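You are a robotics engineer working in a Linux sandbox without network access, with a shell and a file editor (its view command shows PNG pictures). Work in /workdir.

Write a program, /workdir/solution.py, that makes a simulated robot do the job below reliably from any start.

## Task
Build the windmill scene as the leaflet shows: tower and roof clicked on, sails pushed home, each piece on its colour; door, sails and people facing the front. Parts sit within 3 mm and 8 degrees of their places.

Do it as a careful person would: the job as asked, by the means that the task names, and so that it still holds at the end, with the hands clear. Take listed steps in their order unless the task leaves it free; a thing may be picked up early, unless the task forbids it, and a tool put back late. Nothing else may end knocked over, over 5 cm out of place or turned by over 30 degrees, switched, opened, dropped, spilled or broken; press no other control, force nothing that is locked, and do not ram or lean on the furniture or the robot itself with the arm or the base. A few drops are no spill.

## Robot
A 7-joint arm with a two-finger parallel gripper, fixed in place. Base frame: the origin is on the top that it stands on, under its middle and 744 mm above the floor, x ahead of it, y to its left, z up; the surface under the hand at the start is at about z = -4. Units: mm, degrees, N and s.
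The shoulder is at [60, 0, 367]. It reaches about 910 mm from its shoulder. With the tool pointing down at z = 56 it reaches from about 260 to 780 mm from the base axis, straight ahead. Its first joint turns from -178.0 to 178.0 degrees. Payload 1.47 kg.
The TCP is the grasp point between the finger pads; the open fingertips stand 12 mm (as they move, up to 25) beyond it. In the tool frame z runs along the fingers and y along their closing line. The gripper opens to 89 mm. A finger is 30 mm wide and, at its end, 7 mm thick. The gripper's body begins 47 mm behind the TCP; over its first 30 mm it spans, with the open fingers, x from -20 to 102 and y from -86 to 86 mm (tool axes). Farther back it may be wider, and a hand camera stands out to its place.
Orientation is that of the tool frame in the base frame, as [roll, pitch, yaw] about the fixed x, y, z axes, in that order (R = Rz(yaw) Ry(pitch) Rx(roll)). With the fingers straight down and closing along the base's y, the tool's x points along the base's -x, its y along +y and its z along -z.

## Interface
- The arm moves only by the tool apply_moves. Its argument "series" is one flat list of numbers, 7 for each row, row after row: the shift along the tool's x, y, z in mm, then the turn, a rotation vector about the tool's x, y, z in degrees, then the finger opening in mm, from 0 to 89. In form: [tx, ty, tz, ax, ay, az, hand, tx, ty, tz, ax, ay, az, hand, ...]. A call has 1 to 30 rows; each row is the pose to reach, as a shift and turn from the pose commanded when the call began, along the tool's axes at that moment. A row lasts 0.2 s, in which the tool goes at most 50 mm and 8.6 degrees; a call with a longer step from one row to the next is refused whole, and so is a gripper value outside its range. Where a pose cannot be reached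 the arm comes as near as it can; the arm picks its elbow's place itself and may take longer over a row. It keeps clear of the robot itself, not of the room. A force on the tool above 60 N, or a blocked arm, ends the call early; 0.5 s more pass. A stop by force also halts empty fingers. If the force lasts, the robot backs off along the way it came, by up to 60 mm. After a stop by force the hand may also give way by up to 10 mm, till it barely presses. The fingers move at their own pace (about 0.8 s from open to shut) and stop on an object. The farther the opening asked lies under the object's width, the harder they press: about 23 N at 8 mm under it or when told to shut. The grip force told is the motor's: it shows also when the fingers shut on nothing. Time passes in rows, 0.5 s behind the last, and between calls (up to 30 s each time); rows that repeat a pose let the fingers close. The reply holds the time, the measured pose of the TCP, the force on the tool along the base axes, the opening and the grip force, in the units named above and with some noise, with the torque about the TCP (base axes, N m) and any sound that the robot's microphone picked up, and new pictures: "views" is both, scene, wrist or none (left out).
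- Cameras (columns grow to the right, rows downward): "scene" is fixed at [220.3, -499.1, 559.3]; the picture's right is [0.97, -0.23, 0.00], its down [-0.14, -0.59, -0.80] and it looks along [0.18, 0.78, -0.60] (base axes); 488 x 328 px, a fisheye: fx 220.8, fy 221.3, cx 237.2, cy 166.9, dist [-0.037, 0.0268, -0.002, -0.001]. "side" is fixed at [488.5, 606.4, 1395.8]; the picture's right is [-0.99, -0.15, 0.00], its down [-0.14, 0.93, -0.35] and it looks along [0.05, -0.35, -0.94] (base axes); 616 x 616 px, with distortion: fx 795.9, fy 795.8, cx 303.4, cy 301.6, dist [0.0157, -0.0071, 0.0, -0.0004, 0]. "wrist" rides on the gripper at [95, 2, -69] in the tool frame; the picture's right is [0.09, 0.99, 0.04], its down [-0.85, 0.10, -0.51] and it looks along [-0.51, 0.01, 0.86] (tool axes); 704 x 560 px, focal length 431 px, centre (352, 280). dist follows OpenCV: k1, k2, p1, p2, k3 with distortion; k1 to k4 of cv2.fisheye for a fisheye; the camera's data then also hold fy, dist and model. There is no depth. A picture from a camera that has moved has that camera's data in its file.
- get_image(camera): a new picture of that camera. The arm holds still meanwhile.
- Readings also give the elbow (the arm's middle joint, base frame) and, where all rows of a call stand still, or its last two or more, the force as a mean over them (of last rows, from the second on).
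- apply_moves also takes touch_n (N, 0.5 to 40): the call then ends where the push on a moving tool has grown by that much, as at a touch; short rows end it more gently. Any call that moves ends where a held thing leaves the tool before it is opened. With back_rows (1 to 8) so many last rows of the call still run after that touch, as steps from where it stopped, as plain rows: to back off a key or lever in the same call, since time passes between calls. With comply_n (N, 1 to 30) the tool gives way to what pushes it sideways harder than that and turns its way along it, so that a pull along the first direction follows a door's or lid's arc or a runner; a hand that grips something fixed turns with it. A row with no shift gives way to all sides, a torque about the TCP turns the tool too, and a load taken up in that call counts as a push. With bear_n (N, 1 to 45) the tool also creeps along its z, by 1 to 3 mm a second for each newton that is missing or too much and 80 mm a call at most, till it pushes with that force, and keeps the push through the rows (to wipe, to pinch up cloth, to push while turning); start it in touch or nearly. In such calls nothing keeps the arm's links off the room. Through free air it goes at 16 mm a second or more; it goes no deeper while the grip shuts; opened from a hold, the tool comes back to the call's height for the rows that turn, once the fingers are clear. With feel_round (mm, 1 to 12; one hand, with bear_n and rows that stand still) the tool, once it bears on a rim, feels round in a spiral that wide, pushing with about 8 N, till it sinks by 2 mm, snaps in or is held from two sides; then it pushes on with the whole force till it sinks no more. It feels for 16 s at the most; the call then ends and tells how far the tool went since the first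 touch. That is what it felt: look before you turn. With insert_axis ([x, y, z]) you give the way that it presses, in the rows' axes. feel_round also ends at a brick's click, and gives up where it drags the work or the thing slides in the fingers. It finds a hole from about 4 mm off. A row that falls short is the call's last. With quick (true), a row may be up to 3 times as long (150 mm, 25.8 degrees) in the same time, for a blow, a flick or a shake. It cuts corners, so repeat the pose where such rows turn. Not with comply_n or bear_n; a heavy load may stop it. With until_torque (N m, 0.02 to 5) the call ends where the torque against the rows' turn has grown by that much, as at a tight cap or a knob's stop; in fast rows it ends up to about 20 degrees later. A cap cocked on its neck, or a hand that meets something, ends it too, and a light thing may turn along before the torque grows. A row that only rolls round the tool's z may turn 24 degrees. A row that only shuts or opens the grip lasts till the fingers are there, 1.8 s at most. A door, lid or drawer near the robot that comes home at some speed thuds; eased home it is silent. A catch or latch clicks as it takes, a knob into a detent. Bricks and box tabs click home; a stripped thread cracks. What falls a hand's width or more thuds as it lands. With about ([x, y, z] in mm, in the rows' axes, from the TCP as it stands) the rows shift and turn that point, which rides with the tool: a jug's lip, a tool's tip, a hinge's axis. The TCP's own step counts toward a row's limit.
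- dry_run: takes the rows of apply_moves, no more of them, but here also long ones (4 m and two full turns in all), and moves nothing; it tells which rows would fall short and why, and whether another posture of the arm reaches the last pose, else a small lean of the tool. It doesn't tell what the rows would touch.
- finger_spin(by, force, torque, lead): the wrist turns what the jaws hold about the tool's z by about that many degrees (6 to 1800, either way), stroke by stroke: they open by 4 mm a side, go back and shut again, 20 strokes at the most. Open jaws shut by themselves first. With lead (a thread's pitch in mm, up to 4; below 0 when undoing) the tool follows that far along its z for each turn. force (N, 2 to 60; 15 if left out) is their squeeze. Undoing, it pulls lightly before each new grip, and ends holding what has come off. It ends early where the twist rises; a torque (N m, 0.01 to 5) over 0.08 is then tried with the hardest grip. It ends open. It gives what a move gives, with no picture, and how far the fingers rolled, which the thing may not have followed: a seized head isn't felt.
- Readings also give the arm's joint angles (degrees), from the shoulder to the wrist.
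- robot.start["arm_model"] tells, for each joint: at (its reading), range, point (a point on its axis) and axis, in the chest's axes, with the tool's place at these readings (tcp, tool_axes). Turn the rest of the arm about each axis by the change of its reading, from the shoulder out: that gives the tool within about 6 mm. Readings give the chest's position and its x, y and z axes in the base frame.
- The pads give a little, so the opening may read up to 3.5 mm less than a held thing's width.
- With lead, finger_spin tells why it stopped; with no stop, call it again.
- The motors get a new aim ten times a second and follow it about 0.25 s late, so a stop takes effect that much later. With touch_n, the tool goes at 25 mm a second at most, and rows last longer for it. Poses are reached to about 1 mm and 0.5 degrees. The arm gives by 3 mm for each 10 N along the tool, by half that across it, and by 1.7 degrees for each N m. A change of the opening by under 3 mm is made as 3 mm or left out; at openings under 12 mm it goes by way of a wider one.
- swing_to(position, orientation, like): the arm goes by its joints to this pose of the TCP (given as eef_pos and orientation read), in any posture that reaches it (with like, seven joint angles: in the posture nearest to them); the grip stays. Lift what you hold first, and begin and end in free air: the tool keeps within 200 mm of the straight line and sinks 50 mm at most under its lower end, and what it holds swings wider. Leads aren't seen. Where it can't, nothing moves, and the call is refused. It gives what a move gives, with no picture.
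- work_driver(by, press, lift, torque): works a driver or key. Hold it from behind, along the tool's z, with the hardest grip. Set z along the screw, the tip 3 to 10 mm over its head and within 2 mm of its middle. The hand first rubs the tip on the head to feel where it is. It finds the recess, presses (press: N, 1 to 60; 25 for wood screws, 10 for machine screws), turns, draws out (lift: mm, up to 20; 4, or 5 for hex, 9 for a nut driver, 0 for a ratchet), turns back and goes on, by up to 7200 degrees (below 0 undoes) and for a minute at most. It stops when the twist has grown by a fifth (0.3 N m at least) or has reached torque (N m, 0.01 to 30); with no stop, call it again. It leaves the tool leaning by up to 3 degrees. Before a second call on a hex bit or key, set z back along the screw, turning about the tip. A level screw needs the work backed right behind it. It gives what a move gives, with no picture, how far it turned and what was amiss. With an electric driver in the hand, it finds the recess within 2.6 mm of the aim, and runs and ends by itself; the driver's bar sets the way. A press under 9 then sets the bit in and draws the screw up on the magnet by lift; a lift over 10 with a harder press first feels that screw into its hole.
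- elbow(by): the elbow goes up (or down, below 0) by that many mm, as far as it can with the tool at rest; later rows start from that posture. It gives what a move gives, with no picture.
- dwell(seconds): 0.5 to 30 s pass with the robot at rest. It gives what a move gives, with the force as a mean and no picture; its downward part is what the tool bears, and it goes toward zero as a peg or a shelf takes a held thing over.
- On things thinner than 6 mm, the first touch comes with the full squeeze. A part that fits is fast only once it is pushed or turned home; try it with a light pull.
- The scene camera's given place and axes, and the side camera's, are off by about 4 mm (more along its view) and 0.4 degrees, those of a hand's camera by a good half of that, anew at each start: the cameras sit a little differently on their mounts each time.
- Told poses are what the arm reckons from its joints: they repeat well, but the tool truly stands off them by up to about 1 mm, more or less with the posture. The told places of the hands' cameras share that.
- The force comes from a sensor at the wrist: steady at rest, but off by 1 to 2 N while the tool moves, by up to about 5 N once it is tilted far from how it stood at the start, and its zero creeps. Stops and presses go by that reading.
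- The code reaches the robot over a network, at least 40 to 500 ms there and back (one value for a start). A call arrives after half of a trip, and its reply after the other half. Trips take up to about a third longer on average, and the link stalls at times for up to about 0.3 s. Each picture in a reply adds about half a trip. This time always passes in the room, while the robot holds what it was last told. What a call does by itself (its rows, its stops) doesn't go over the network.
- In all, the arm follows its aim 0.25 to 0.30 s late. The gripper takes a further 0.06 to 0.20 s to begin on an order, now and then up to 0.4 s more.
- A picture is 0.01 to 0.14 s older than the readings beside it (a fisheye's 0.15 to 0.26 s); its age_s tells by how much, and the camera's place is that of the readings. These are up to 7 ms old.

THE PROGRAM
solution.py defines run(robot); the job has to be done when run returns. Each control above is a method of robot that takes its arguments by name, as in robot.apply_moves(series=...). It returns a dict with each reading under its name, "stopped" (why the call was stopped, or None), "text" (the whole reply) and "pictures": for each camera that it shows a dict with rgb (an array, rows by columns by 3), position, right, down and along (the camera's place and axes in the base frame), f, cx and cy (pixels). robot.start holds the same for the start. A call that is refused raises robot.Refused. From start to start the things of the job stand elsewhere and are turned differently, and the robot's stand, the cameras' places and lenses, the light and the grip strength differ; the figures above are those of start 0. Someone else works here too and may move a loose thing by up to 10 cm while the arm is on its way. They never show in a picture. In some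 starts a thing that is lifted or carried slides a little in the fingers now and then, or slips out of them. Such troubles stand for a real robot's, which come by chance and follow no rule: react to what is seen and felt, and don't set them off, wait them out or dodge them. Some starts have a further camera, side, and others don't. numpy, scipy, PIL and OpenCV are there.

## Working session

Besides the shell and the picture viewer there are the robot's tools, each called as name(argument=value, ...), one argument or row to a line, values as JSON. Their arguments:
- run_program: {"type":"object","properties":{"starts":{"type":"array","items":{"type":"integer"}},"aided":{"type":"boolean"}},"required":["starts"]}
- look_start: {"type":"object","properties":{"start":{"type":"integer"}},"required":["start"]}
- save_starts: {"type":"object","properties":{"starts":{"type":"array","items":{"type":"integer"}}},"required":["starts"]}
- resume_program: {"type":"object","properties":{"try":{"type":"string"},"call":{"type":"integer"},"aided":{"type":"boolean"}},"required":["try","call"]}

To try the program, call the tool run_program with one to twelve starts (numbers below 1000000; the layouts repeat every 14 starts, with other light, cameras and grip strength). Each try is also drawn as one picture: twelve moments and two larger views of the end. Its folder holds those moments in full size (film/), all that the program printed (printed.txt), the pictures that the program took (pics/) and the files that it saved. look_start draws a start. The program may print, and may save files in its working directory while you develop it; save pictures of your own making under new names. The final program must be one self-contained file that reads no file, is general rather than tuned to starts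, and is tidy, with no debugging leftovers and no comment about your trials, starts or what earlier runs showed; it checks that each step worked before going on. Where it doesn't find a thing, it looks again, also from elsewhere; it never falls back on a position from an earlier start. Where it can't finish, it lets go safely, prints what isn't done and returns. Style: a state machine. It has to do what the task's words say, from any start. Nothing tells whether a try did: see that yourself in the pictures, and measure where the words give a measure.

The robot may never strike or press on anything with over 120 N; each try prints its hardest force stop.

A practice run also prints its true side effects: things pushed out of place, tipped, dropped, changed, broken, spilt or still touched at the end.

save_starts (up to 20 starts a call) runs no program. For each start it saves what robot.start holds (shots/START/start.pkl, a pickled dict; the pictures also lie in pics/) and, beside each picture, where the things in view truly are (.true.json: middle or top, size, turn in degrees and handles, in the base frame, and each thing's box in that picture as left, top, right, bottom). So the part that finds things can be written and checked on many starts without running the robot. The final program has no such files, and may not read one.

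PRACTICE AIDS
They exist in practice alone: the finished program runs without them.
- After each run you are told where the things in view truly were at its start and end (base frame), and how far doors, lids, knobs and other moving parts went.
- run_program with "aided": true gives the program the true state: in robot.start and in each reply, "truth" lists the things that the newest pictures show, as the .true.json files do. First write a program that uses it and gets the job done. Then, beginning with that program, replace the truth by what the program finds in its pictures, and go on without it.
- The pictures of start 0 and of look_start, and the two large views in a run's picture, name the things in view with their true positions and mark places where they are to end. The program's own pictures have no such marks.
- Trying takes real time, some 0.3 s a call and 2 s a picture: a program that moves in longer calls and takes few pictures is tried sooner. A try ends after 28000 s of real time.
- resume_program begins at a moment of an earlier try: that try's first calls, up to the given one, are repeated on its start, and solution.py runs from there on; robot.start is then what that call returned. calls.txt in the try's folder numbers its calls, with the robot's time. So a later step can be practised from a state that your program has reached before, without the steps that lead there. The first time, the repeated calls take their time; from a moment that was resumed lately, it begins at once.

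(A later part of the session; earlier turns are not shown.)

```bash
cd /workdir && cat src/05_paint.py src/10_shape.py src/15_kit.py
```

```text
# ---------------------------------------------------------------- colours

# RGB of each paint in a picture that is balanced on the table top.
COLOURS = {
    "table": (80, 100, 92), "plaster": (113, 103, 72), "hollow": (70, 64, 45), "stone": (122, 117, 93),
    "door": (22, 57, 108), "black": (28, 31, 33), "timber": (38, 30, 23), "tile": (108, 55, 38),
    "brass": (48, 43, 17), "axle": (68, 58, 33), "knob": (68, 26, 22), "spar": (56, 41, 31),
    "cloth": (102, 101, 87), "green spot": (26, 54, 31), "green": (24, 42, 25), "brown": (44, 33, 27),
    "red": (80, 26, 28), "yellow": (90, 76, 27), "sacking": (82, 74, 38), "slate": (26, 28, 28),
    "white": (118, 123, 118), "purple": (49, 33, 76), "blue": (24, 42, 82), "water": (30, 50, 67),
    "linen": (86, 86, 76), "skin": (78, 61, 46), "grey": (58, 66, 69), "felt": (35, 33, 31),
    "straw": (127, 112, 61), "bread": (66, 50, 29), "lilac": (78, 70, 101), "jug": (33, 60, 40),
}
PAINT = {name: index for index, name in enumerate(COLOURS)}
TABLE = PAINT["table"]


def tone_of(rgb):
    """Logarithmic brightness, and a tint of red against green and blue against both."""
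    mix = np.float32([[1 / 3, 1, -0.5], [1 / 3, -1, -0.5], [1 / 3, 0, 1]])
    return np.log(np.asarray(rgb, np.float32) + 8) @ mix


TONES = tone_of(list(COLOURS.values()))


def colour_code(rgb):
    """Sorts colours into 16 steps of brightness and 64 x 64 tints, finest near the table's."""
    tone = tone_of(rgb) - TONES[TABLE]
    light = np.clip(11 + 5 * tone[..., 0], 0, 15).astype(np.uint16)
    tint = np.clip(32 + 9 * np.arcsinh(10 * tone[..., 1:]), 0, 63).astype(np.uint16)
    return (light * 64 + tint[..., 0]) * 64 + tint[..., 1]


def likeness_table():
    """How like each paint each coded colour is, from 0 to 1; a last row stands for no paint."""
    steps = np.indices((16, 64, 64), np.float32).reshape(3, -1).T + 0.5
    light, tint = TONES[TABLE, 0] + (steps[:, 0] - 11) / 5, TONES[TABLE, 1:] + np.sinh((steps[:, 1:] - 32) / 9) / 10
    likeness = np.zeros((len(TONES) + 1, len(steps)), np.float32)
    for row, tone in zip(likeness, TONES):
        shade = np.maximum(light - tone[0] - 0.3, 0) / 0.25 + np.maximum(tone[0] - light - 0.6, 0) / 0.35
        strength, hue, off = norm(tone[1:]), unit(tone[1:]), tint - tone[1:]
        row[:] = np.exp(-0.5 * (shade ** 2 + (off @ hue / (0.12 + 0.2 * strength)) ** 2
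                                + (off @ [hue[1], -hue[0]] / (0.09 + 0.16 * strength)) ** 2))
    likeness[TABLE] *= np.exp(-(norm(tint - TONES[TABLE, 1:]) / (0.04 + 1.7 * np.exp(-light))) ** 4)
    return np.where(np.arange(len(likeness))[:, None] == TABLE, likeness, likeness * (1 - likeness[TABLE]))


LIKENESS = likeness_table()

# ---------------------------------------------------------------- shapes

Faces = namedtuple("Faces", "middle normal area paint across along")
Edges = namedtuple("Edges", "middle tangent left_normal right_normal left_paint right_paint convex")


def pick(rows, chosen):
    return type(rows)(*(column[chosen] for column in rows))


def joined(tables):
    return type(tables[0])(*map(np.concatenate, zip(*tables)))


def skin(grid, paints, closed):
    """Faces and edges of a grid of corner points; a closed grid wraps round."""
    across = (grid[1:, 1:] + grid[1:, :-1] - grid[:-1, 1:] - grid[:-1, :-1]) / 2
    along = (grid[1:, 1:] - grid[1:, :-1] + grid[:-1, 1:] - grid[:-1, :-1]) / 2
    middle = (grid[1:, 1:] + grid[1:, :-1] + grid[:-1, 1:] + grid[:-1, :-1]) / 4
    normal = np.cross(across, along)
    area, normal = norm(normal), unit(normal)
    paint = np.broadcast_to([PAINT[name] for name in paints], area.shape)
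    faces = Faces(*(a.reshape(area.size, *a.shape[2:]) for a in (middle, normal, area, paint, across, along)))
    edges = []
    for axis, sense in ((0, 1), (1, -1)):
        corner, n, p = (np.moveaxis(a, axis, 0) for a in (grid, normal, paint))
        if closed and axis == 0:
            corner, n, p = corner[:-1], np.concatenate([n[-1:], n]), np.concatenate([p[-1:], p])
        else:
            bare = np.full_like(p[:1], -1)
            n, p = np.concatenate([-n[:1], n, -n[-1:]]), np.concatenate([bare, p, bare])
        tangent = sense * (corner[:, 1:] - corner[:, :-1])
        convex = dot(np.cross(n[:-1], n[1:]), tangent) > -1e-9
        table = Edges((corner[:, 1:] + corner[:, :-1]) / 2, tangent, n[:-1], n[1:], p[:-1], p[1:], convex)
        edges.append(pick(table, norm(tangent) > 0.2))
    return faces, joined(edges)


def resampled(corners, step):
    """A polyline cut into short pieces: their ends, and the side that each lies on."""
    corners = np.asarray(corners, float)
    counts = np.maximum(1, np.round(norm(np.diff(corners, axis=0)) / step + 0.01)).astype(int)
    ends = [np.linspace(a, b, n, endpoint=False) for a, b, n in zip(corners, corners[1:], counts)]
    return np.vstack(ends + [corners[-1:]]), np.repeat(np.arange(len(counts)), counts)


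def lathe(*profile, at=(0, 0, 0), axis=Z, arc=180, step=1.3):
    """A turned surface: (radius, height) corners from below, with paints named between them."""
    corners, paints = [], []
    for item in profile:
        if isinstance(item, str):
            paint = item
        else:
            corners.append(item)
            paints.append(paint)
    line, side = resampled(corners, step)
    count = max(2, round(arc / 180 * max(12, 8 * round(line[:, 0].max() * 0.77 / step))))
    spokes = heading(np.linspace(-90 - arc, -90 + arc, count + 1))
    grid = spokes[:, None] * line[:, :1] + Z * line[:, 1:]
    return skin(carry(shift(at) @ swivel(Z, axis), grid), np.array(paints[1:])[side], arc == 180)


def rod(paint, a, b, radius):
    length = norm(np.subtract(b, a))
    return lathe(paint, (0, 0), (radius, 0), (radius, length), (0, length), at=a, axis=np.subtract(b, a))


def sheet(paint, corner, across, along, step=1.5):
    """A flat rectangle that faces along across x along."""
    u, v = (np.linspace(0, 1, 1 + max(1, round(norm(side) / step + 0.01))) for side in (across, along))
    return skin(np.add(corner, u[:, None, None] * across + v[:, None] * np.asarray(along)), [paint], False)


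def globe(count):
    """Directions spread evenly all round."""
    z = (1 - (2 * np.arange(count) + 1) / count)[:, None]
    return heading(137.508 * np.arange(count)) * np.sqrt(1 - z * z) + z * Z


SIGHTS = globe(150)


class Shape:
    """What a thing looks like above the depth it is sunk to: coloured patches, edges, and cells that block the view."""

    def __init__(self, skins, scale, sunk=-1):
        faces, edges = (joined(tables) for tables in zip(*skins))
        faces = faces._replace(middle=scale * faces.middle, across=scale * faces.across, along=scale * faces.along)
        edges = edges._replace(middle=scale * edges.middle, tangent=scale * edges.tangent)
        self.edges = pick(edges, edges.middle[:, 2] > scale * sunk)
        self.patches = self.thinned(pick(faces, faces.middle[:, 2] > scale * sunk))
        self.pieces = [scale * piece.middle[(piece.middle @ SIGHTS.T).argmax(0)] for piece, _ in skins]
        self.hull = faces.middle[np.unique(np.round(faces.middle / 3), axis=0, return_index=True)[1]]
        self.cell = cell = scale / 2
        self.low = faces.middle.min(0) - 8 * cell
        self.cells = np.full(((faces.middle.max(0) - self.low) / cell + 9).astype(int), -1, np.int8)
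        grid = np.linspace(-0.5, 0.5, 2 + int(1.3 * max(norm(faces.across).max(), norm(faces.along).max()) / cell))
        for u, v, depth in product(grid, grid, (2.2, 1.1)):
            inside = faces.middle + u * faces.across + v * faces.along - depth * cell * faces.normal
            self.cells.flat[self.cell_of(inside.T)] = faces.paint
        self.march = cell * np.arange(1, min(max(self.cells.shape), 110), 1.2)

    @staticmethod
    def thinned(faces):
        """A sample of the faces in which small coloured areas weigh more than their share."""
        random, sample = np.random.default_rng(0), []
        for paint in np.unique(faces.paint):
            own = pick(faces, faces.paint == paint)
            weight = (own.area.sum() / faces.area.sum()) ** 0.6
            count = int(40 + 300 * weight)
            chosen = random.choice(len(own.area), count, p=own.area / own.area.sum())
            sample.append(pick(own, chosen)._replace(area=np.full(count, weight / count)))
        return joined(sample)

    def cell_of(self, coordinates):
        index = [((values - low) / self.cell).astype(int) for values, low in zip(coordinates, self.low)]
        return np.ravel_multi_index(index, self.cells.shape, mode="clip")

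    def paint_met(self, starts, directions):
        """The first paint that each ray meets, or -1."""
        met = self.cells.take(self.cell_of(a[:, None] + np.outer(b, self.march) for a, b in zip(starts.T, directions.T)))
        return met[np.arange(len(met)), (met >= 0).argmax(1)]

    def patches_seen(self, eye, patches):
        """Those of the patches that an eye sees, with their areas foreshortened."""
        to_eye = unit(eye - patches.middle)
        facing = dot(to_eye, patches.normal)
        seen = pick(patches._replace(area=patches.area * facing), facing > 0.2)
        return pick(seen, self.paint_met(seen.middle + self.cell * seen.normal, to_eye[facing > 0.2]) < 0)

    @cached_property
    def samples(self):
        """For each of the sights, the places and paints of some patches that are in view from there."""
        random, places, paints = np.random.default_rng(0), [], []
        for sight in SIGHTS:
            seen = self.patches_seen(1e4 * sight, self.patches)
            seen = seen if len(seen.area) else self.patches
            share = np.cumsum(seen.area) / seen.area.sum()
            chosen = np.searchsorted(share, (random.permutation(90) + 0.5) / 90)
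            places.append(seen.middle[chosen])
            paints.append(seen.paint[chosen])
        return np.float32(places), np.array(paints)

    def outline_seen(self, eye):
        """The edges at which an eye sees the colour change, and the paints to their left and right."""
        e = self.edges
        to_eye = unit(eye - e.middle)
        left = np.where(dot(e.left_normal, to_eye) > 0, e.left_paint, -1)
        right = np.where(dot(e.right_normal, to_eye) > 0, e.right_paint, -1)
        index = np.flatnonzero((left != right) & (e.convex | (np.minimum(left, right) >= 0)))
        e, to_eye, left, right = pick(e, index), to_eye[index], left[index], right[index]
        side = (left < 0).astype(float) - (right < 0)
        outward = unit(unit(np.cross(to_eye, e.tangent)) * side[:, None] + (e.left_normal + e.right_normal) / 4)
        probe = e.middle + 1.3 * self.cell * outward
        behind = self.paint_met(probe, -to_eye)
        left, right = np.where(left < 0, behind, left), np.where(right < 0, behind, right)
        seen = (self.paint_met(probe + self.cell * to_eye, to_eye) < 0) & (left != right)
        return index[seen], left[seen], right[seen]


# ---------------------------------------------------------------- the kit

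HILL_TOP, SPOT_FLOOR, SOCKET_FLOOR = 14, 9.9, 6
SOCKET = (-36.5, 20.5)
SPOTS = {
    "left cypress": ((-80.9, 29.3), "green spot"), "right cypress": ((80.9, 29.3), "green spot"),
    "drummer": ((45.7, 29.3), "red"), "shepherd": ((10.5, 29.3), "brown"),
    "sack": ((-80.9, -29.3), "yellow"), "well": ((65.6, -1.1), "slate"),
    "water carrier": ((80.9, -29.3), "blue"), "lavender seller": ((45.7, -29.3), "purple"),
    "miller": ((10.5, -29.3), "white"),
}
BASE = ((0, 0), (7.5, 0), (8, 0.6), (8, 4.5), (7.4, 5))


def hill_skins():
    long, wide, corner = 90.7, 38.6, 9.3
    rim = [[x, y, 90 * i + a] for i, (x, y) in enumerate([(long, wide), (-long, wide), (-long, -wide), (long, -wide)])
           for a in range(0, 91, 15)] + [[long, wide, 360]]
    rim = resampled(np.multiply(rim, [1, 1, 0.1]), 2.5)[0]
    flank = np.array([(0, 0), (0, 3), (0, 6), (0, 9), (0, 13.8), (-0.2, HILL_TOP)])
    grid = (rim * [1, 1, 0])[:, None] + heading(10 * rim[:, 2])[:, None] * (corner + flank[:, :1]) + Z * flank[:, 1:]
    skins = [skin(grid, ["plaster"], True)]
    top, edges = sheet("plaster", (-95, -44, HILL_TOP), 190 * X, 88 * Y, step=0.8)
    hollows = [(SOCKET, "hollow", 13.6, SOCKET_FLOOR)] + [(at, paint, 8.4, SPOT_FLOOR) for at, paint in SPOTS.values()]
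    for at, paint, radius, floor in hollows:
        top = pick(top, norm(top.middle[:, :2] - at) > radius + 0.7)
        skins.append(lathe("plaster", (radius + 1, HILL_TOP), (radius, HILL_TOP), (radius, floor),
                           paint, (0, floor), at=(*at, 0)))
    return skins + [(top, pick(edges, slice(0)))]


def tower_skins():
    return [lathe("stone", (0, 0), (12.5, 0), (12.9, 0.8), (12.9, 7), (17, 7), (15.5, 73), (10.7, 73),
                  "hollow", (10.5, 65), (0, 65)),
            lathe("door", (17.2, 7.6), (16.8, 29.1), arc=20.8),
            lathe("black", (16.3, 45.7), (16.1, 54.8), arc=12.7)]


def roof_skins():
    return [lathe("timber", (0, 0), (9.6, 0), (10, 0.8), (10, 6), (15.7, 6.2), (15.8, 20.8),
                  "tile", (17.6, 21.1), (17.6, 21.5), (0.8, 40.6), (0, 41)),
            lathe("brass", (5, 0), (3.8, 0), "timber", (0, 0), at=(0, -15.9, 13.6), axis=-Y, step=0.8)]


def sails_skins():
    skins = [lathe("axle", (0, 0), (2.7, 0), (2.7, 22), "knob", (4.7, 22.1), (4.6, 26), (5.7, 26.3), (5.6, 39.5),
                   (2.6, 42), (0, 42))]
    for angle in range(45, 360, 90):
        out, side = heading(angle), heading(angle + 90)
        skins += [rod("spar", 5 * out + 28.6 * Z, 48 * out + 28.6 * Z, 1.3),
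                  sheet("cloth", 15 * out + 1.2 * side + 28.5 * Z, 33.2 * out, 11.8 * side)]
    return skins


def cypress_skins():
    return [lathe("green spot", *BASE, (2.4, 5), (2.4, 8),
                  "green", (4, 8), (7.2, 13.8), (7.8, 27.8), (6.8, 43.4), (3.5, 57.1), (0.6, 65.3), (0, 65.6))]


def sack_skins():
    return [lathe("yellow", *BASE, "sacking", (7.5, 8), (7.5, 17.4), (3, 22.6), (4.7, 26.8), (0, 27))]


def well_skins():
    return [lathe("slate", *BASE[:3], (7.8, 17.1), (7.3, 17.4), (5.8, 17.5), (5.7, 15.9), "water", (0, 15.5))]


def figure_skins(coat, legs, hat, brim, *load):
    """A clay figure: a man, or without legs a woman, with a load in the hands."""
    skins = [lathe(coat, *BASE, (0, 5))]
    if legs:
        skins += [lathe(legs, (2.6, 5), (2.4, 15.4), at=(side * 3.1, 0, 0)) for side in (-1, 1)]
        skins += [lathe(coat, (0, 15.4), (6.7, 15.6), (6.2, 22), (6.1, 30.3), (3.2, 33.7))]
    else:
        skins += [lathe(coat, (6.9, 5), (6.8, 16), (5.5, 22), (5.7, 30.3), (3.2, 33.7)),
                  lathe("linen", (7.2, 8.4), (7.1, 16), (6.3, 20.5), arc=43)]
    skins += [lathe("skin", (2.7, 33.4), (3.5, 35), (3.8, 38),
                    hat, (brim, 37.9), (brim, 38.7), (3.5, 38.8), (2.9, 42), (0, 42))]
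    for side in (-1, 1):
        elbow, hand = (side * 5.9, -2.8, 24), (side * 3.4, -6.2, 23.3)
        skins += [rod(coat, (side * 5.3, 0, 29.5), elbow, 1.8), rod(coat, elbow, hand, 1.6),
                  lathe("skin", (0, -1.8), (1.6, -0.8), (1.6, 0.8), (0, 1.8), at=hand)]
    return skins + [lathe(*load, at=(0, -7.3, 0))]


FIGURES = {
    "drummer": ("red", "linen", "black", 5.5, "blue", (0, 15), (3, 16.2), (3.1, 21.5), "linen", (3.6, 22), (0, 22)),
    "shepherd": ("brown", "slate", "felt", 5.9, "white", (0, 18), (1.9, 19), (3.3, 22), (2.3, 24.5), (0, 25.4)),
    "water carrier": ("blue", None, "white", 4.1,
                      "jug", (0, 17), (1.7, 17.4), (3.1, 20.8), (1.4, 24.5), (1.9, 26.2), (0, 26.5)),
    "lavender seller": ("purple", None, "straw", 6.4,
                        "bread", (0, 16.5), (2.3, 18), (2.9, 22), "lilac", (3.2, 23.5), (3, 25.5), (0, 26.5)),
    "miller": ("white", "grey", "white", 3.9, "bread", (0, 17), (1.7, 18), (3, 21), (1.8, 25.5), (0, 26.6)),
}


SPIN_STEP = ROUND = 15
SPINS = np.arange(0, 360, SPIN_STEP)


class Kind:
    """A sort of part.  It is described in kit units and keeps its measures in mm.

    paints, middle: its main paints, and the height at which they are looked for
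    tilts: the ways it can rest
    period: the turn about its axis after which it looks the same
    sunk: how deep it goes into its seat
    width: how thick it is between the fingers
    holds: how far down the fingertips may reach, and how far they may then be turned from its sides; best first
    marks: the paint of its back, then the paints that only its front has
    press: for a part that has to be pressed home, the height at which the fingertips bear on it, and their opening
    """

    def __init__(self, scale, skins, paints, middle, tilts=(0,), period=360, sunk=0, width=0, holds=(), marks=(),
                 press=()):
        self.shape, self.seated = Shape(skins, scale), Shape(skins, scale, sunk) if sunk else None
        self.paints, self.marks = ([PAINT[name] for name in names] for names in (paints, marks))
        self.middle, self.sunk, self.width = scale * middle * Z, scale * sunk, scale * width
        self.holds = [(scale * height, leeway) for height, leeway in holds]
        self.press = [scale * length for length in press]
        self.period, self.hull = period, self.shape.hull
        self.height, self.radius = self.hull[:, 2].max(), norm(self.hull[:, :2]).max()
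        self.rests = [self.resting(tilt) for tilt in tilts]

    def resting(self, tilt):
        """The poses in which it rests at this tilt, with its middle over the origin."""
        step = 15 if self.period == 90 or not tilt else 45
        yaw, roll = lattice((0, 345 if tilt else 0, 15), (0, max(self.period - step, 0), step)).T
        poses = turn(Z, yaw) @ turn(Y, tilt) @ turn(Z, roll) @ shift(-self.middle)
        return shift(-carry(poses, self.hull)[..., 2].min(1)[:, None] * Z) @ poses

    @cached_property
    def boxes(self):
        """Boxes round its slices."""
        slices = np.round(self.hull[:, 2] / 12)
        return [(*np.ravel([piece.min(0), piece.max(0)], "F"), 1)
                for piece in (self.hull[slices == level] for level in np.unique(slices))]


def hill_kind(scale):
    return Kind(scale, hill_skins(), ["plaster"], HILL_TOP)


def part_kinds(scale):
    small = {"sunk": HILL_TOP - SPOT_FLOOR, "width": 15.6}
    cypress = Kind(scale, cypress_skins(), ["green"], 30, [0, 90], ROUND, holds=[(22, 90), (28, 90), (36, 90)], **small)
    kinds = {
        "tower": Kind(scale, tower_skins(), ["stone"], 38, [0, 91], sunk=6.9, width=33, holds=[(38, 90), (48, 90)],
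                      marks=["stone", "door"], press=(73, 22)),
        "roof": Kind(scale, roof_skins(), ["tile"], 25, [0, 46, 83, 131], sunk=6, width=35, holds=[(11, 90), (16, 90)],
                     marks=["timber", "brass"], press=(41, 0)),
        "sails": Kind(scale, sails_skins(), ["knob"], 35, [0, 36, 160], 90, sunk=22, width=11.4,
                      holds=[(32, 90), (34, 90)]),
        "left cypress": cypress, "right cypress": cypress,
        "sack": Kind(scale, sack_skins(), ["sacking"], 13, [0, 92], ROUND, holds=[(9, 90), (13, 90)], **small),
        "well": Kind(scale, well_skins(), ["slate", "water"], 9, [0, 90], ROUND, holds=[(9, 90), (12, 90)], **small),
    }
    for name, looks in FIGURES.items():
        coat, legs, _, _, load = looks[:5]
        kinds[name] = Kind(scale, figure_skins(*looks), [coat], 22, [0, 93], holds=[(20, 15), (27, 90)],
                           marks=[coat, load] if legs else [coat, load, "linen"], **small)
    return kinds
```

```bash
cd /workdir && cat src/20_view.py src/50_eye.py src/55_grip.py
```

```text
# ---------------------------------------------------------------- pictures

Matches = namedtuple("Matches", "point pixel normal length merit")
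Fit = namedtuple("Fit", "numbers support")
Sighting = namedtuple("Sighting", "pose quality")

FIXED = 1e-4            # the spread of a number that a fit has to leave alone


def camera_pose(picture):
    pose = shift(picture["position"])
    pose[:3, :3] = Rotation.from_matrix(np.stack([picture[k] for k in ("right", "down", "along")], 1)).as_matrix()
    return pose


class View:
    """One picture of the wrist camera.  Its methods take points in the camera's frame."""

    def __init__(self, camera, picture, opening):
        self.camera, self.told, self.rgb = camera, camera_pose(picture), picture["rgb"]
        self.focal, self.centre = picture["f"], np.array([picture["cx"], picture["cy"]]) - 0.5
        self.tool = self.told @ inverse(camera.mount)
        self.clear = np.pad(np.ones(np.subtract(self.rgb.shape[:2], 6), np.uint8), 3)
        for box in finger_boxes(opening):
            self.cover(carry(inverse(self.pose) @ self.tool, box_corners(box)))

    @property
    def pose(self):
        return self.told @ self.camera.fix

    @cached_property
    def codes(self):
        return colour_code(cv2.GaussianBlur(np.float32(self.rgb), (0, 0), 0.8) * np.float32(self.camera.gain))

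    def pixels(self, points):
        return self.centre + self.focal * points[..., :2] / np.maximum(points[..., 2:], 1)

    def cover(self, points):
        """Marks the outline of a convex thing as telling nothing about what is looked for."""
        if points[:, 2].min() > 5:
            cv2.fillConvexPoly(self.clear, cv2.convexHull(np.int32(np.round(self.pixels(points)))), 0)

    def behind(self, things):
        """This view with things, pairs of a shape and its pose, covered."""
        self.codes
        view = copy(self)
        view.clear = self.clear.copy()
        for shape, pose in things:
            for piece in shape.pieces:
                view.cover(carry(inverse(self.pose) @ pose, piece))
        view.clear = cv2.erode(view.clear, np.ones((5, 5), np.uint8))
        return view

    def index(self, points):
        """The numbers of the pixels that show these points; beyond the border, those of the border."""
        zoom = self.focal / np.maximum(points[..., 2], 1)
        column, row = (np.clip(points[..., i] * zoom + float(self.centre[i] + 0.5), 0, count - 1).astype(np.int32)
                       for i, count in enumerate(self.clear.shape[::-1]))
        return row * self.clear.shape[1] + column

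    def shows(self, points):
        return self.clear.take(self.index(points)) > 0

    def sample(self, points, paint):
        """Whether each point is in clear view, and how like the paint it looks."""
        index = self.index(points)
        clear = self.clear.take(index)
        return clear, clear * LIKENESS[paint, self.codes.take(index)]

    def match_outline(self, shape, frame, reach):
        """For each outline edge in view, the best fitting change of colour within reach pixels of it."""
        index, left, right = shape.outline_seen(origin(inverse(frame)))
        point, tangent = shape.edges.middle[index], shape.edges.tangent[index]
        pixel = self.pixels(carry(frame, point))
        run = self.pixels(carry(frame, point + tangent / 2)) - self.pixels(carry(frame, point - tangent / 2))
        shown = self.shows(carry(frame, point)) & (norm(run) > 0.1)
        point, left, right, pixel, run = (a[shown] for a in (point, left, right, pixel, run))
        normal, length = unit(run)[:, ::-1] * [-1, 1], np.minimum(norm(run), 4)
        if not len(point):
            return Matches(point, pixel, normal, length, length)
        steps = np.arange(-reach - 2, reach + 2.1, 0.5)
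        line = pixel[:, None] + steps[:, None] * normal[:, None]
        colour = np.mean([cv2.remap(self.rgb, np.float32(line + k * unit(run)[:, None]), None, cv2.INTER_LINEAR)
                          for k in (-1, 0, 1)], 0, np.float32) * np.float32(self.camera.gain)
        change = colour[:, 5:-1] - colour[:, 1:-5]
        shade = unit(colour[:, 3:-3] + 4)
        slope = norm(2 * change - 1.55 * shade * dot(change, shade)[..., None])
        before, here, after = slope[:, :-2], slope[:, 1:-1], slope[:, 2:]
        contrast = here / (colour[:, 4:-4].mean(2) + 25)
        code, agreement = colour_code(colour), 0
        for paint, own, other in ((left, code[:, :-8], code[:, 8:]), (right, code[:, 8:], code[:, :-8])):
            agreement = agreement + LIKENESS[paint[:, None], own] * (1 - 0.8 * LIKENESS[paint[:, None], other])
        agreement /= ((left >= 0).astype(int) + (right >= 0))[:, None]
        merit = (here >= before) * (here > after) * contrast ** 2 / (contrast ** 2 + 0.12 ** 2) * np.sqrt(0.02 + agreement)
        row, best = np.arange(len(point)), (merit * np.exp(-0.5 * (steps[4:-4] / reach) ** 2)).argmax(1)
        before, here, after = before[row, best], here[row, best], after[row, best]
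        fine = np.clip(0.25 * (after - before) / np.maximum(2 * here - before - after, 1e-6), -0.25, 0.25)
        return Matches(point, pixel + (steps[4:-4][best] + fine)[:, None] * normal, normal, length, merit[row, best])


def fit_outline(shape, views, frames_for, spread, reaches):
    """Finds the numbers for which frames_for(numbers), the shape's frames in the cameras, suit the pictures.

    The numbers are expected within their spread of zero, but clear pictures overrule that.
    """
    spread = np.asarray(spread, float)
    numbers = np.zeros(len(spread))
    for reach in reaches:
        frames = frames_for(numbers)
        slopes = np.array([(frames_for(numbers + step) - frames) / 1e-4 for step in 1e-4 * np.eye(len(spread))])
        matches = [view.match_outline(shape, frame, reach) for view, frame in zip(views, frames)]
        rows, misses = [], []
        for view, frame, slope, match in zip(views, frames, slopes.swapaxes(0, 1), matches):
            local = carry(frame, match.point)
            pull = np.c_[match.normal, -dot(match.normal, local[:, :2]) / local[:, 2]] * view.focal / local[:, 2:]
            rows.append(dot(carry(slope, match.point), pull).T)
            misses.append(dot(match.pixel - view.pixels(local), match.normal))
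        rows, misses, match = np.vstack(rows), np.concatenate(misses), joined(matches)
        step = 0 * numbers
        for tolerance in np.maximum(reach / np.arange(2, 8), 0.5):
            trust = match.length * match.merit / (1 + ((misses - rows @ step) / tolerance) ** 2)
            prior = 4 / (spread ** 2 + (numbers + step) ** 2 / 4)
            information = (rows.T * trust) @ rows + np.diag(prior)
            step = np.linalg.solve(information, (rows.T * trust) @ misses - prior * numbers)
        numbers = numbers + step
    support = match.length * match.merit @ np.exp(-0.5 * (misses - rows @ step) ** 2) / (match.length.sum() + 20)
    return Fit(numbers, support)


SPOKES = np.float32(heading(np.arange(0, 360, 30))[:, :2])


def resemblance(shape, views, poses, least_seen=0.7):
    """How well the pictures agree with each pose, from 0 to 1: the right paints within the outline, and not round it."""
    total, weight = np.zeros((2, len(poses)))
    for view in views:
        frames = np.float32(inverse(view.pose) @ poses)
        sight = (np.einsum("ni,nij->nj", origin(frames), frames[:, :3, :3]) @ SIGHTS.T).argmin(1)
        places, paints = (table[sight] for table in shape.samples)
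        points = carry(frames, places)
        clear, like = view.sample(points, paints)
        rim = np.arange(len(poses))[:, None], (SPOKES @ view.pixels(points).swapaxes(1, 2)).argmax(2)
        spill = view.sample(points[rim] + np.pad(7 * SPOKES, ((0, 0), (0, 1))), paints[rim])
        total += like.mean(1) * (1 - 0.8 * spill[1].sum(1) / (spill[0].sum(1) + 1))
        weight += clear.mean(1)
    return total / np.maximum(weight, least_seen)


def sight(shape, views, pose, pivot, spread, reaches=(5, 3, 2)):
    """The pose near this one that suits the pictures best, and how well they bear out its outline and paints."""
    if not views:
        return Sighting(pose, 0)
    cameras = inverse(np.array([view.pose for view in views]))
    fit = fit_outline(shape, views, lambda twist: cameras @ twisted(pose, twist, pivot), spread, reaches)
    pose = twisted(pose, fit.numbers, pivot)
    return Sighting(pose, np.sqrt(fit.support * resemblance(shape, views, pose[None], 0.3)[0]))


def climb(shape, views, poses, middle, jitter):
    """Improves the best of some poses by ever smaller random steps.  Gives the best found, and its resemblance."""
    random, scores = np.random.default_rng(0), resemblance(shape, views, poses)
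    for count, size in ((8, 1), (8, 0.8), (5, 0.6), (3, 0.45), (2, 0.3), (1, 0.2)):
        best = np.resize(poses[np.argsort(-scores)[:count]], (120 // count, count, 4, 4))
        twists = size * np.multiply(jitter, random.normal(size=best.shape[:2] + (6,)))
        twists[0] = 0
        tried = twisted(best, twists, shift(carry(best, middle)))
        scores = resemblance(shape, views, tried.reshape(-1, 4, 4)).reshape(-1, count)
        poses, scores = tried[scores.argmax(0), np.arange(count)], scores.max(0)
    return poses[0], scores[0]


def spun(kind, views, pose):
    """The pose as the pictures show it turned about its axis, if it is that of the sails, which spin easily."""
    if kind.period != 90:
        return pose
    poses = pose @ turn(Z, np.arange(-44, 45, 4))
    return poses[resemblance(kind.shape, views, poses).argmax()]


def front_evidence(kind, views, poses):
    """For each pose, how far the pictures show the marks of the front just where they would be."""
    patches = pick(kind.shape.patches, np.isin(kind.shape.patches.paint, kind.marks[1:]))
    evidence = np.zeros((len(poses), len(views)))
    for (row, pose), (column, view) in product(enumerate(poses), enumerate(views)):
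        frame = inverse(view.pose) @ pose
        seen = kind.shape.patches_seen(origin(inverse(frame)), patches)
        clear, like = view.sample(carry(frame, seen.middle), seen.paint)
        plain = view.sample(carry(frame, seen.middle), kind.marks[0])[1]
        evidence[row, column] = seen.area @ (like * like / (like + plain + 0.05) - 0.35 * clear) / patches.area.sum()
    return evidence

# ---------------------------------------------------------------- looking

Outlook = namedtuple("Outlook", "distances elevations")
CLOSE = Outlook((180, 260), (32, 56))
OVERHEAD = Outlook((260, 320), (60, 84))
ACROSS = Outlook((270, 330), (35, 47))
DETAIL = Outlook((170, 210), (50, 70))


def survey_poses(shoulder, offset):
    """Two arcs of tool poses high over the table: one looks inward, the other outward."""
    arcs = [(azimuth, 400, 10, 0) for azimuth in range(-100, 101, 40)]
    arcs += [(azimuth, 470, 0, 150) for azimuth in range(95, -116, -30)]
    azimuth, radius, tilt, spin = np.transpose(arcs)
    return (shift([*shoulder[:2], 380]) @ turn(Z, azimuth + offset) @ shift(np.outer(radius, X))
            @ turn(Y, -tilt) @ turn(X, 180) @ turn(Z, spin))


def viewpoints(target, outlook):
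    """Camera poses that look at a place from all round."""
    azimuth, elevation, distance, roll = lattice((0, 340, 20), (*outlook.elevations, 12), (*outlook.distances, 40),
                                                 (-90, 210, 60)).T
    return shift(target) @ turn(Z, azimuth) @ turn(Y, -90 - elevation) @ shift(np.outer(-distance, Z)) @ turn(Z, roll)


def blocked(ways, points):
    """Which lines of sight from the origin pass close by any of the points."""
    points = np.float32(points[norm(points) < 220][::3])
    along = points @ np.float32(unit(ways)).T
    return ((along > 12) & (dot(points, points)[:, None] - along ** 2 < 14 ** 2)).any(0)


class Eye:
    """Carries the wrist camera to where it sees what is asked for."""

    def __init__(self, arm, scene):
        self.arm, self.scene = arm, scene

    def snap(self):
        view = View(self.scene.camera, self.arm.robot.get_image(camera="wrist")["pictures"]["wrist"], self.arm.width)
        if self.scene.parts:
            self.scene.watch(view)
        return view

    def survey(self, offset):
        """Views of the whole table."""
        arm, obstacles, views = self.arm, self.scene.obstacles(), []
        poses = survey_poses(arm.chain.shoulder, offset)
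        for pose, joints, cost in zip(poses, *arm.appraise(poses, 0 * Z, obstacles, WIDE_OPEN, 15)):
            if cost < np.inf and arm.travel(pose, joints, obstacles):
                arm.set_fingers(WIDE_OPEN)
                views.append(self.snap())
        return views

    def look(self, target, part, outlook, earlier, side=None):
        """A list with one more view of a place, unlike the earlier ones and if possible from the given side; or none."""
        arm, obstacles = self.arm, self.scene.obstacles()
        eyes = viewpoints(target, outlook)
        tools, ways = eyes @ inverse(self.scene.camera.mount), origin(eyes) - target
        dislike = leaning(tools) + norm(ways) / 80 + 8 * blocked(ways, self.scene.points(part) - target)
        for view in earlier:
            dislike += 9 * np.exp(-(angle_between(ways, origin(view.pose) - target) / 45) ** 2)
        if side is not None:
            dislike += abs(wrap(bearing(ways) - side)) / 15
        if outlook is CLOSE:
            dislike -= angle_between(ways, Z) / 12
        joints, cost = np.zeros((len(tools), 7)), np.full(len(tools), np.inf)
        for some in np.array_split(np.argsort(dislike), 12):
            if dislike[some[0]] + 2 < cost.min():
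                joints[some], effort = arm.appraise(tools[some], 0 * Z, obstacles, WIDE_OPEN, 20)
                cost[some] = dislike[some] + effort + abs(joints[some] - arm.joints).max(1) / 150
        for best in np.argsort(cost)[:8]:
            if cost[best] < np.inf and arm.travel(tools[best], joints[best], obstacles):
                arm.set_fingers(WIDE_OPEN)
                return [self.snap()]
        return []

# ---------------------------------------------------------------- gripping

STANDOFF = 90           # the length of the straight way to a part or its place, and back
PLAY = 12               # how much wider than a part the fingers open
PITCHES = (-75, -60, -45, -30, -17, -8, 0, 8, 17, 30, 45, 60, 75)

Grip = namedtuple("Grip", "cost pose joints")       # the tool's pose in the part's frame


def pinches(height, pitch, aside, opening):
    """Tool poses all round a part, in which its axis crosses the fingertips' edge at a height, aside from the middle."""
    return shift(height * Z) @ turn(Z, SPINS) @ turn(Y, pitch) @ turn(X, 180) @ shift([-aside, 0, -fingertip(opening)])


def grip_styles(kind):
    """The ways to hold a part, best first: each is a dislike, tool poses all round it, and what is amiss with each."""
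    styles, askew = [], abs(wrap(SPINS, 180))
    for (rank, (height, leeway)), pitch in product(enumerate(kind.holds), PITCHES):
        amiss = np.where(askew > leeway, np.inf, 0.3 * askew / leeway * (len(kind.marks) > 0))
        deepest = 15 * np.sin(np.radians(pitch))
        for aside in [deepest] + [edge for edge in (-9, 0, 9) if abs(edge - deepest) > 4.5]:
            dislike = 1.5 * rank + abs(aside - deepest) / 12 + ((pitch - 3) / 45) ** 2
            styles.append((dislike, pinches(height, pitch, aside, kind.width), amiss))
    return sorted(styles, key=lambda style: style[0])


def choose_grip(arm, scene, part, lift, goal, period, random):
    """The best grip that suits both where a part is and its goal, which may be turned by any number of periods."""
    kind, obstacles = part.kind, scene.obstacles(part)
    itself, best = Obstacles(kind.hull, -np.inf), Grip(np.inf, None, None)
    for dislike, poses, amiss in grip_styles(kind):
        if dislike + 0.5 > best.cost:
            break
        cost = dislike + amiss + crowding(itself.gaps(poses, HAND), 2) + (part.tries > 2) * 2 * random.random(len(SPINS))
        cost[itself.gaps(poses, finger_boxes(kind.width + 6)) < 0.5] = np.inf
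        if cost.min() < best.cost:
            putting = arm.appraise(goal @ poses, rotate(goal, STANDOFF * Z), obstacles, kind.width + PLAY)[1]
            putting += leaning(goal @ poses)
            cost += np.resize(putting.reshape(-1, period // SPIN_STEP).min(0), len(SPINS))
        if cost.min() < best.cost:
            joints, taking = arm.appraise(part.pose @ poses, lift, obstacles, kind.width + PLAY)
            cost += taking + (rotate(part.pose @ poses, Y) @ unit(lift) / 0.15) ** 2
            best = min(best, Grip(cost.min(), poses[cost.argmin()], joints[cost.argmin()]), key=lambda grip: grip.cost)
    return best
```

```bash
cd /workdir && cat src/30_scene.py
```

```text
# ---------------------------------------------------------------- the scene

NOMINAL_SCALE = 1.72
FOUND, CONFIRMED = 0.43, 0.3    # the least quality of a sighting anywhere, and of one where a thing is expected
STEP = 5
LEAFLET_CELLS, LEAFLET_DEPTH = (360 // STEP, 480 // STEP), 215
PLAN = np.float32(lattice((-300, 1000, STEP), (-800, 1000, STEP), (0, 0, 1)).reshape(261, 361, 3))


class Camera:
    """The wrist camera, and what was learnt about the error of its mount and its colour cast."""

    def __init__(self, start):
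        self.mount = inverse(pose_in(start)) @ camera_pose(start["pictures"]["wrist"])
        self.fix, self.gain = np.eye(4), np.ones(3)

    def balance(self, views, place):
        """Takes the commonest tint round a place for the table's."""
        colours = []
        for view in views:
            points = carry(inverse(view.pose), PLAN[norm(PLAN - place * [1, 1, 0]) < 400])
            colours.append(cv2.blur(view.rgb, (5, 5)).reshape(-1, 3)[view.index(points[view.shows(points)])])
        colours = np.vstack(colours)
        colours = colours[::1 + len(colours) // 800]
        tint = tone_of(colours)[:, 1:]
        alike = norm(tint[:, None] - tint) < 0.035
        votes = alike.sum(1) * np.exp(-0.5 * (norm(tint - TONES[TABLE, 1:]) / 0.2) ** 2)
        self.gain = COLOURS["table"] / colours[alike[votes.argmax()]].mean(0)


class Part:
    """One part of the kit: where it belongs on its host, and where it was last seen, unless it is in the hand."""

    def __init__(self, name, kind, host=None, seat=None):
        self.name, self.kind, self.host, self.seat = name, kind, host, seat
        self.pose, self.lost, self.tries = None, True, 0
        self.front_seen = self.seated = self.clicked = self.done = False

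    @property
    def shape(self):
        return self.kind.seated if self.seated else self.kind.shape

    @property
    def middle(self):
        return carry(self.pose, self.kind.middle)

    @property
    def points(self):
        return carry(self.pose, self.kind.hull)

    def lose(self):
        self.lost, self.done = True, False

    def set_loose(self, pose):
        self.pose = pose
        self.lost = self.front_seen = self.seated = self.clicked = self.done = False

    def alike(self, pose):
        """All poses in which it looks as in this one."""
        return pose @ turn(Z, np.arange(0, 360, self.kind.period))


def blurred(plan, width):
    return cv2.GaussianBlur(np.float32(plan), (0, 0), width / STEP)


def opened(plan, cells):
    return cv2.morphologyEx(np.uint8(plan), cv2.MORPH_OPEN, np.ones(cells, np.uint8)) > 0


def best_span(gains, shortest=1, longest=np.inf):
    """The slice of the gains that has the greatest sum."""
    sums = np.r_[0, np.cumsum(gains)]
    first, last = np.indices((len(sums), len(sums)))
    totals = np.where((last - first >= shortest) & (last - first <= longest), sums[last] - sums[first], -np.inf)
    return slice(*np.unravel_index(totals.argmax(), totals.shape))


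def tally(views, points, paint):
    """In how many views each point is seen, and in how many it looks like the paint."""
    counts = np.zeros((2, *points.shape[:-1]))
    for view in views:
        counts += view.sample(carry(np.float32(inverse(view.pose)), np.float32(points)), paint)
    return counts


def plan_of(views, points, paint):
    """How like the paint each point looks, on average over the views."""
    seen, like = tally(views, points, paint)
    return like / (seen + 0.3)


def cell_at(points):
    cells = np.clip((points[..., :2] - PLAN[0, 0, :2]) / STEP + 0.5, 0, np.subtract(PLAN.shape[:2], 1))
    return tuple(np.moveaxis(cells.astype(np.int16), -1, 0))


def quality_of(sighting):
    return sighting.quality


def showing(views, point):
    return [view for view in views if view.shows(carry(inverse(view.pose), point + 12 * SIGHTS)).any()]


class Scene:
    """What the pictures have told about the table, the hill and the parts."""

    def __init__(self, camera):
        self.camera, self.scale, self.table = camera, NOMINAL_SCALE, 0.0
        self.hill, self.parts = Part("hill", hill_kind(NOMINAL_SCALE)), []
        self.zone = self.open = None
        self.walls = self.clutter = np.zeros((0, 3))

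    def known(self, but=None):
        return [part for part in (self.hill, *self.parts) if part.pose is not None and part is not but]

    def neighbours(self, part):
        return [other for other in self.known(part) if other.host and not other.lost]

    def lost(self):
        return {part for part in (self.hill, *self.parts) if part.lost}

    def over_hill(self, points, margin=0):
        if self.hill.pose is None:
            return np.zeros(np.shape(points)[:-1], bool)
        return (abs(carry(inverse(self.hill.pose), points)) < self.hill.kind.hull.max(0) + margin)[..., :2].all(-1)

    def ground(self, points):
        """The height of what a loose thing rests on at these places."""
        return self.table + HILL_TOP * self.scale * self.over_hill(points)

    def points(self, but=None):
        return np.vstack([STAND, self.walls, self.clutter, *(part.points for part in self.known(but))])

    def obstacles(self, but=None):
        """What is in the way.  Till the table is mapped, all that could stand on it is."""
        return Obstacles(self.points(but), 150 if self.zone is None else self.table)

    def goal(self, part, like=None):
        """Where a part belongs; of the turns that look alike, the one nearest to a given pose."""
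        goal = part.host.pose @ part.seat
        if tilt_of(goal) < 45:
            goal = shift(origin(goal)) @ turn(Z, yaw_of(self.hill.pose))
        if like is None:
            return goal
        spin = yaw_of(inverse(goal) @ like)
        return goal @ turn(Z, spin if part.kind.period == ROUND else spin - wrap(spin, part.kind.period))

    def parking_place(self, near):
        """A place on the table with room all round, in easy reach."""
        free = np.uint8(self.open)
        free[cell_at(self.points())] = 0
        room = STEP * cv2.distanceTransform(free, cv2.DIST_L2, 5)
        stretch = abs(norm(PLAN) - 480)
        merit = np.minimum(room, 130) - stretch ** 2 / 500 - norm(PLAN - near) / 15
        return PLAN[np.unravel_index(np.where(room > 45, merit, -np.inf).argmax(), room.shape)] + self.table * Z

    def move(self, part, pose):
        """Gives a part a new pose, and takes along what is seated in it."""
        for other in self.parts:
            if other.seated and other.host is part:
                self.move(other, pose @ inverse(part.pose) @ other.pose)
        part.pose, part.lost = pose, False

    def watch(self, view):
        """Nothing is in the way, and no loose part is still there, where a new picture shows the bare table."""
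        self.carve([view])
        for part in self.known()[1:]:
            seen, bare = tally([view], part.points, TABLE).mean(1)
            if not (part.seated or part.lost) and seen > 0.5 and bare > 0.7 * seen:
                part.lose()

    def unhidden(self, views, part, place):
        """The views of a place, with the other parts that stand before it covered."""
        others = self.neighbours(part)
        if part is self.hill:
            return [view.behind((other.shape, other.pose) for other in others) for view in views]
        return showing([view.behind((other.shape, other.pose) for other in others
                                    if norm(other.middle - origin(view.pose)) < norm(place - origin(view.pose)))
                        for view in showing(views, place)], place)

    def blobs(self, part, views, height, size):
        """The places on the ground above which a patch of the part's main paints shows, clearest first."""
        ground = PLAN + self.ground(PLAN)[..., None] * Z
        share = np.zeros(PLAN.shape[:2])
        share[self.zone] = sum(plan_of(views, ground[self.zone] + height * Z, paint) for paint in part.kind.paints)
        share[self.over_hill(PLAN, 12) | ~self.open] *= 0.3
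        for other in self.neighbours(part):
            share[cell_at(other.points[other.points[:, 2] < 70])] = 0
        contrast = blurred(share, size) - blurred(share, 3 * size)
        peaks = (contrast == cv2.dilate(contrast, np.ones((7, 7)))) & (contrast > max(0.015, 0.15 * contrast.max()))
        return ground[peaks][np.argsort(-contrast[peaks])[:5]]

    def guesses(self, part, views):
        """The poses that look most like a part, anywhere in view."""
        kind, guesses = part.kind, []
        size = 5 if kind.period == 90 else kind.radius / 2
        for rests in kind.rests:
            for place in self.blobs(part, views, carry(rests, kind.middle)[:, 2].min(), size):
                pose, score = climb(kind.shape, self.unhidden(views, part, place), shift(place) @ rests, kind.middle,
                                    [size / 2, size / 2, 2, 2, 2, 8])
                taken = any(norm(other.middle - carry(pose, kind.middle)) < 22 for other in self.neighbours(part))
                if score > 0.25 and not taken:
                    guesses.append((score, pose))
        return [pose for _, pose in sorted(guesses, key=lambda guess: -guess[0])[:4]]

    def search(self, part, views):
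        """Looks for a loose part where it was and anywhere in view.  Tells whether it was found."""
        guesses = self.guesses(part, views) + ([] if part.pose is None else [part.pose])
        best = max((self.fit_loose(part, views, guess) for guess in guesses), key=quality_of, default=Sighting(None, 0))
        if best.quality and 60 < tilt_of(best.pose) < 120:
            end_for_end = twisted(best.pose, np.r_[0, 0, 0, 180 * Z], shift(carry(best.pose, part.kind.height / 2 * Z)))
            best = max(best, self.fit_loose(part, views, end_for_end), key=quality_of)
        if best.quality > FOUND:
            part.set_loose(best.pose)
        return best.quality > FOUND

    def fit_loose(self, part, views, pose):
        """Sharpens the pose of a loose part.  One that nearly stands is taken to stand; sails rest anyhow."""
        kind, spread = part.kind, [5, 5, 3, 4, 4, 6]
        middle = carry(pose, kind.middle)
        if tilt_of(pose) < 15 and kind.period != 90:
            pose = shift([*middle[:2], self.ground(middle)]) @ turn(Z, yaw_of(pose))
            spread = [5, 5, 0.5 if len(views) > 1 else FIXED, FIXED, FIXED, 4]
        return sight(kind.shape, self.unhidden(views, part, middle), pose, shift(middle), spread)

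    def find_front(self, part, views):
        """Turns a part's pose to where the marks of its front show.  Tells whether they do."""
        views, poses = self.unhidden(views, part, part.middle), part.pose @ turn(Z, np.arange(0, 360, 4))
        evidence = front_evidence(part.kind, views, poses)
        evidence = np.maximum(evidence, 0.3 * evidence).sum(1)
        if evidence.max() < 0.025:
            return False
        pose = poses[evidence.argmax()]
        part.pose = sight(part.shape, views, pose, pose, [1, 1, FIXED, FIXED, FIXED, 5]).pose
        return True

    def refit(self, part, views):
        """Measures anew where the hill stands, and the mill up to this part.  Tells whether they are still there."""
        if part.host and not self.refit(part.host, views):
            return False
        pose, quality = sight(part.shape, self.unhidden(views, part, part.middle), upright(part.pose), upright(part.pose),
                              [2, 2, 0.5, FIXED, FIXED, 1], (5, 3, 2) if part.host else (10, 5, 3, 2))
        if quality > CONFIRMED:
            self.move(part, pose)
        return quality > CONFIRMED or part.clicked

    def measure_seated(self, part, views):
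        """Finds how a part sits in its seat.  Tells whether it is there."""
        views = self.unhidden(views, part, part.middle)
        pose = spun(part.kind, views, part.pose)
        pose, quality = sight(part.shape, views, pose, pose @ shift(part.kind.sunk * Z), [1, 1, 1, 1, 1, 4], (8, 5, 3, 2))
        if quality > CONFIRMED:
            self.move(part, pose)
        return quality > CONFIRMED

    def sits_well(self, part, mm, degrees):
        error = inverse(self.goal(part, part.pose)) @ part.pose
        offset = carry(error, part.kind.middle) - part.kind.middle - 1.5 * Z * bool(part.kind.press and not part.clicked)
        return norm(offset) < mm and norm(turn_of(error)) < degrees

    def find_hill(self, views):
        """Tries the pattern of the hill's coloured spots at every place and turn; gives the best pose."""
        top = PLAN + (self.table + (HILL_TOP + SPOT_FLOOR) / 2 * self.scale) * Z
        plaster = blurred(plan_of(views, top, PAINT["plaster"]), 20)
        places, turns = PLAN[blurred(plaster, 30) >= 0.5 * plaster.max()], turn(Z, np.arange(0, 360, 4))
        scores = 0
        for at, paint in SPOTS.values():
            spots = np.sqrt(blurred(plan_of(views, top, PAINT[paint]), 7) * plaster)
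            scores += spots[cell_at(places + np.float32(rotate(turns, self.scale * np.r_[at, 0]))[:, None])]
        best_turn, best_place = np.unravel_index(scores.argmax(), scores.shape)
        return shift(places[best_place] + self.table * Z) @ turns[best_turn]

    def measure_hill(self, views, reaches):
        """Finds the hill's pose and size together with the error of the camera's mount."""
        views = self.unhidden(views, self.hill, self.hill.middle)
        told = np.array([view.told for view in views])
        pose = upright(self.hill.pose)

        def unpacked(numbers):
            return shift(numbers[:3]) @ pose @ turn(Z, numbers[3]), 1 + numbers[4] / 100, shift(numbers[5:8]) @ turn(numbers[8:])

        def frames_for(numbers):
            hill, stretch, fix = unpacked(numbers)
            return inverse(told @ fix) @ hill @ np.diag([stretch, stretch, stretch, 1])

        fit = fit_outline(self.hill.shape, views, frames_for, [9, 9, 6, 5, 6, 1.5, 1.5, 3, 0.2, 0.2, 0.2], reaches)
        self.hill.pose, stretch, self.camera.fix = unpacked(fit.numbers)
        self.scale, self.table = self.scale * stretch, self.hill.pose[2, 3]
        self.hill.kind = hill_kind(self.scale)
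        return fit.support

    def bareness(self, views, grid):
        """Above zero where a grid lies on the table, below where it lies on something else; zero where it is not seen."""
        ground = grid + self.table * Z
        seen, bare = tally(views, ground, TABLE)
        return np.where(self.over_hill(ground, 15), 0.3, np.minimum((bare - 0.3 * seen) / (seen + 0.01), 0.3))

    def table_frame(self, views):
        """A frame whose x points across the table to its back, and whose y runs along it."""
        bare = blurred(self.bareness(views, PLAN), 7)
        fall = np.stack(np.gradient(bare), -1)
        brink = (norm(fall) > 0.03) & (norm(PLAN) < 900)
        votes = [np.histogram(PLAN[brink] @ way, 800, (0, 800), weights=fall[brink] @ way[:2])[0]
                 for way in heading(np.arange(360))]
        lines = cv2.GaussianBlur(np.array(votes), (25, 1), 4) ** 2
        angles = lines.reshape(4, 90, -1).sum((0, 2)).argmax() + np.array([[0, 180], [90, 270]])
        extents = np.percentile(heading(angles) @ PLAN[bare > 0.25].T, 97, axis=2)
        across = extents.sum(1).argmin()
        return turn(Z, angles[across, extents[across].argmax()])

    def map_table(self, views):
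        """Finds the table top and the leaflet that leans at its back.  The fence is right behind the leaflet."""
        frame, depths, lanes = self.table_frame(views), PLAN[:, 0, 0], PLAN[0, :, 1]
        bare = self.bareness(views, carry(frame, PLAN))
        low, high = lanes[best_span(bare[abs(depths - 250) < 120].sum(0))][[0, -1]]
        bare *= (lanes >= low) & (lanes <= high)
        bands, rows = cv2.blur(bare, (1, 9)), np.flatnonzero(abs(depths - 450) < 130)
        steps = bands[rows - 5] - 2 * bands[rows + 4] - 0.3
        spans = [best_span(step, *LEAFLET_CELLS) for step in steps]
        best = np.argmax([step[span].sum() for step, span in zip(steps, spans)])
        front, foot, (first, last) = depths[best_span(bare.sum(1)).start], depths[rows[best]], lanes[spans[best]][[0, -1]]
        back = foot + LEAFLET_DEPTH
        face = lattice((foot - 8, foot - 8, 1), (first - 10, last + 10, 10), (0, 290, 10))
        beside = lattice((front, back, 30), (-700, 1000, 30), (100, 100, 1))
        beside = beside[(beside[:, 1] < low - 60) | (beside[:, 1] > high + 60)]
        beside[beside[:, 0] > foot, 2] = 290
        fence = lattice((back, back, 1), (-700, 900, 25), (0, 800, 25))
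        self.walls = carry(frame, np.vstack([face + face[:, 2:] / np.sqrt(3) * X, beside, fence])) + self.table * Z
        depth, lane, _ = np.moveaxis(carry(inverse(frame), PLAN), -1, 0)
        self.zone = (depth > front) & (depth < back - 25) & (lane > low) & (lane < high) & (abs(norm(PLAN) - 575) < 450)
        self.open = self.zone & ((depth < foot) | (lane < first) | (lane > last))
        self.dbg = yaw_of(frame), front, foot, back, low, high, first, last

    def map_clutter(self, views):
        """Takes whatever else hides the table for something in the way."""
        seen, bare = tally([self.without_kit(view) for view in views], PLAN + self.table * Z, TABLE)
        feet = PLAN[opened(self.open & (seen > 0) & (bare < 0.1), (3, 3))][::2]
        self.clutter = (feet[:, None] + (self.table + np.arange(5, 51, 9))[:, None] * Z).reshape(-1, 3)
        self.carve(views)

    def without_kit(self, view):
        return view.behind((part.shape, part.pose) for part in self.known())

    def carve(self, views):
        """Nothing is in the way where the table shows through."""
        self.clutter = self.clutter[tally(views, self.clutter, TABLE)[1] < 0.3]

    def lay_out_parts(self):
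        """Lists the parts in the leaflet's order, each with its seat, at the size that the hill has."""
        kinds, scale, earlier = part_kinds(self.scale), self.scale, self.parts
        tower = Part("tower", kinds["tower"], self.hill, shift(scale * np.r_[SOCKET, 7]))
        roof = Part("roof", kinds["roof"], tower, shift(scale * 67 * Z))
        sails = Part("sails", kinds["sails"], roof, shift(scale * np.array([0, 6.2, 13.6])) @ turn(X, 90))
        self.parts = [tower, roof, sails] + [Part(name, kinds[name], self.hill, shift(scale * np.r_[at, SPOT_FLOOR]))
                                             for name, (at, _) in SPOTS.items()]
        for part, same in zip(self.parts, earlier):
            part.pose, part.lost = same.pose, same.lost
```

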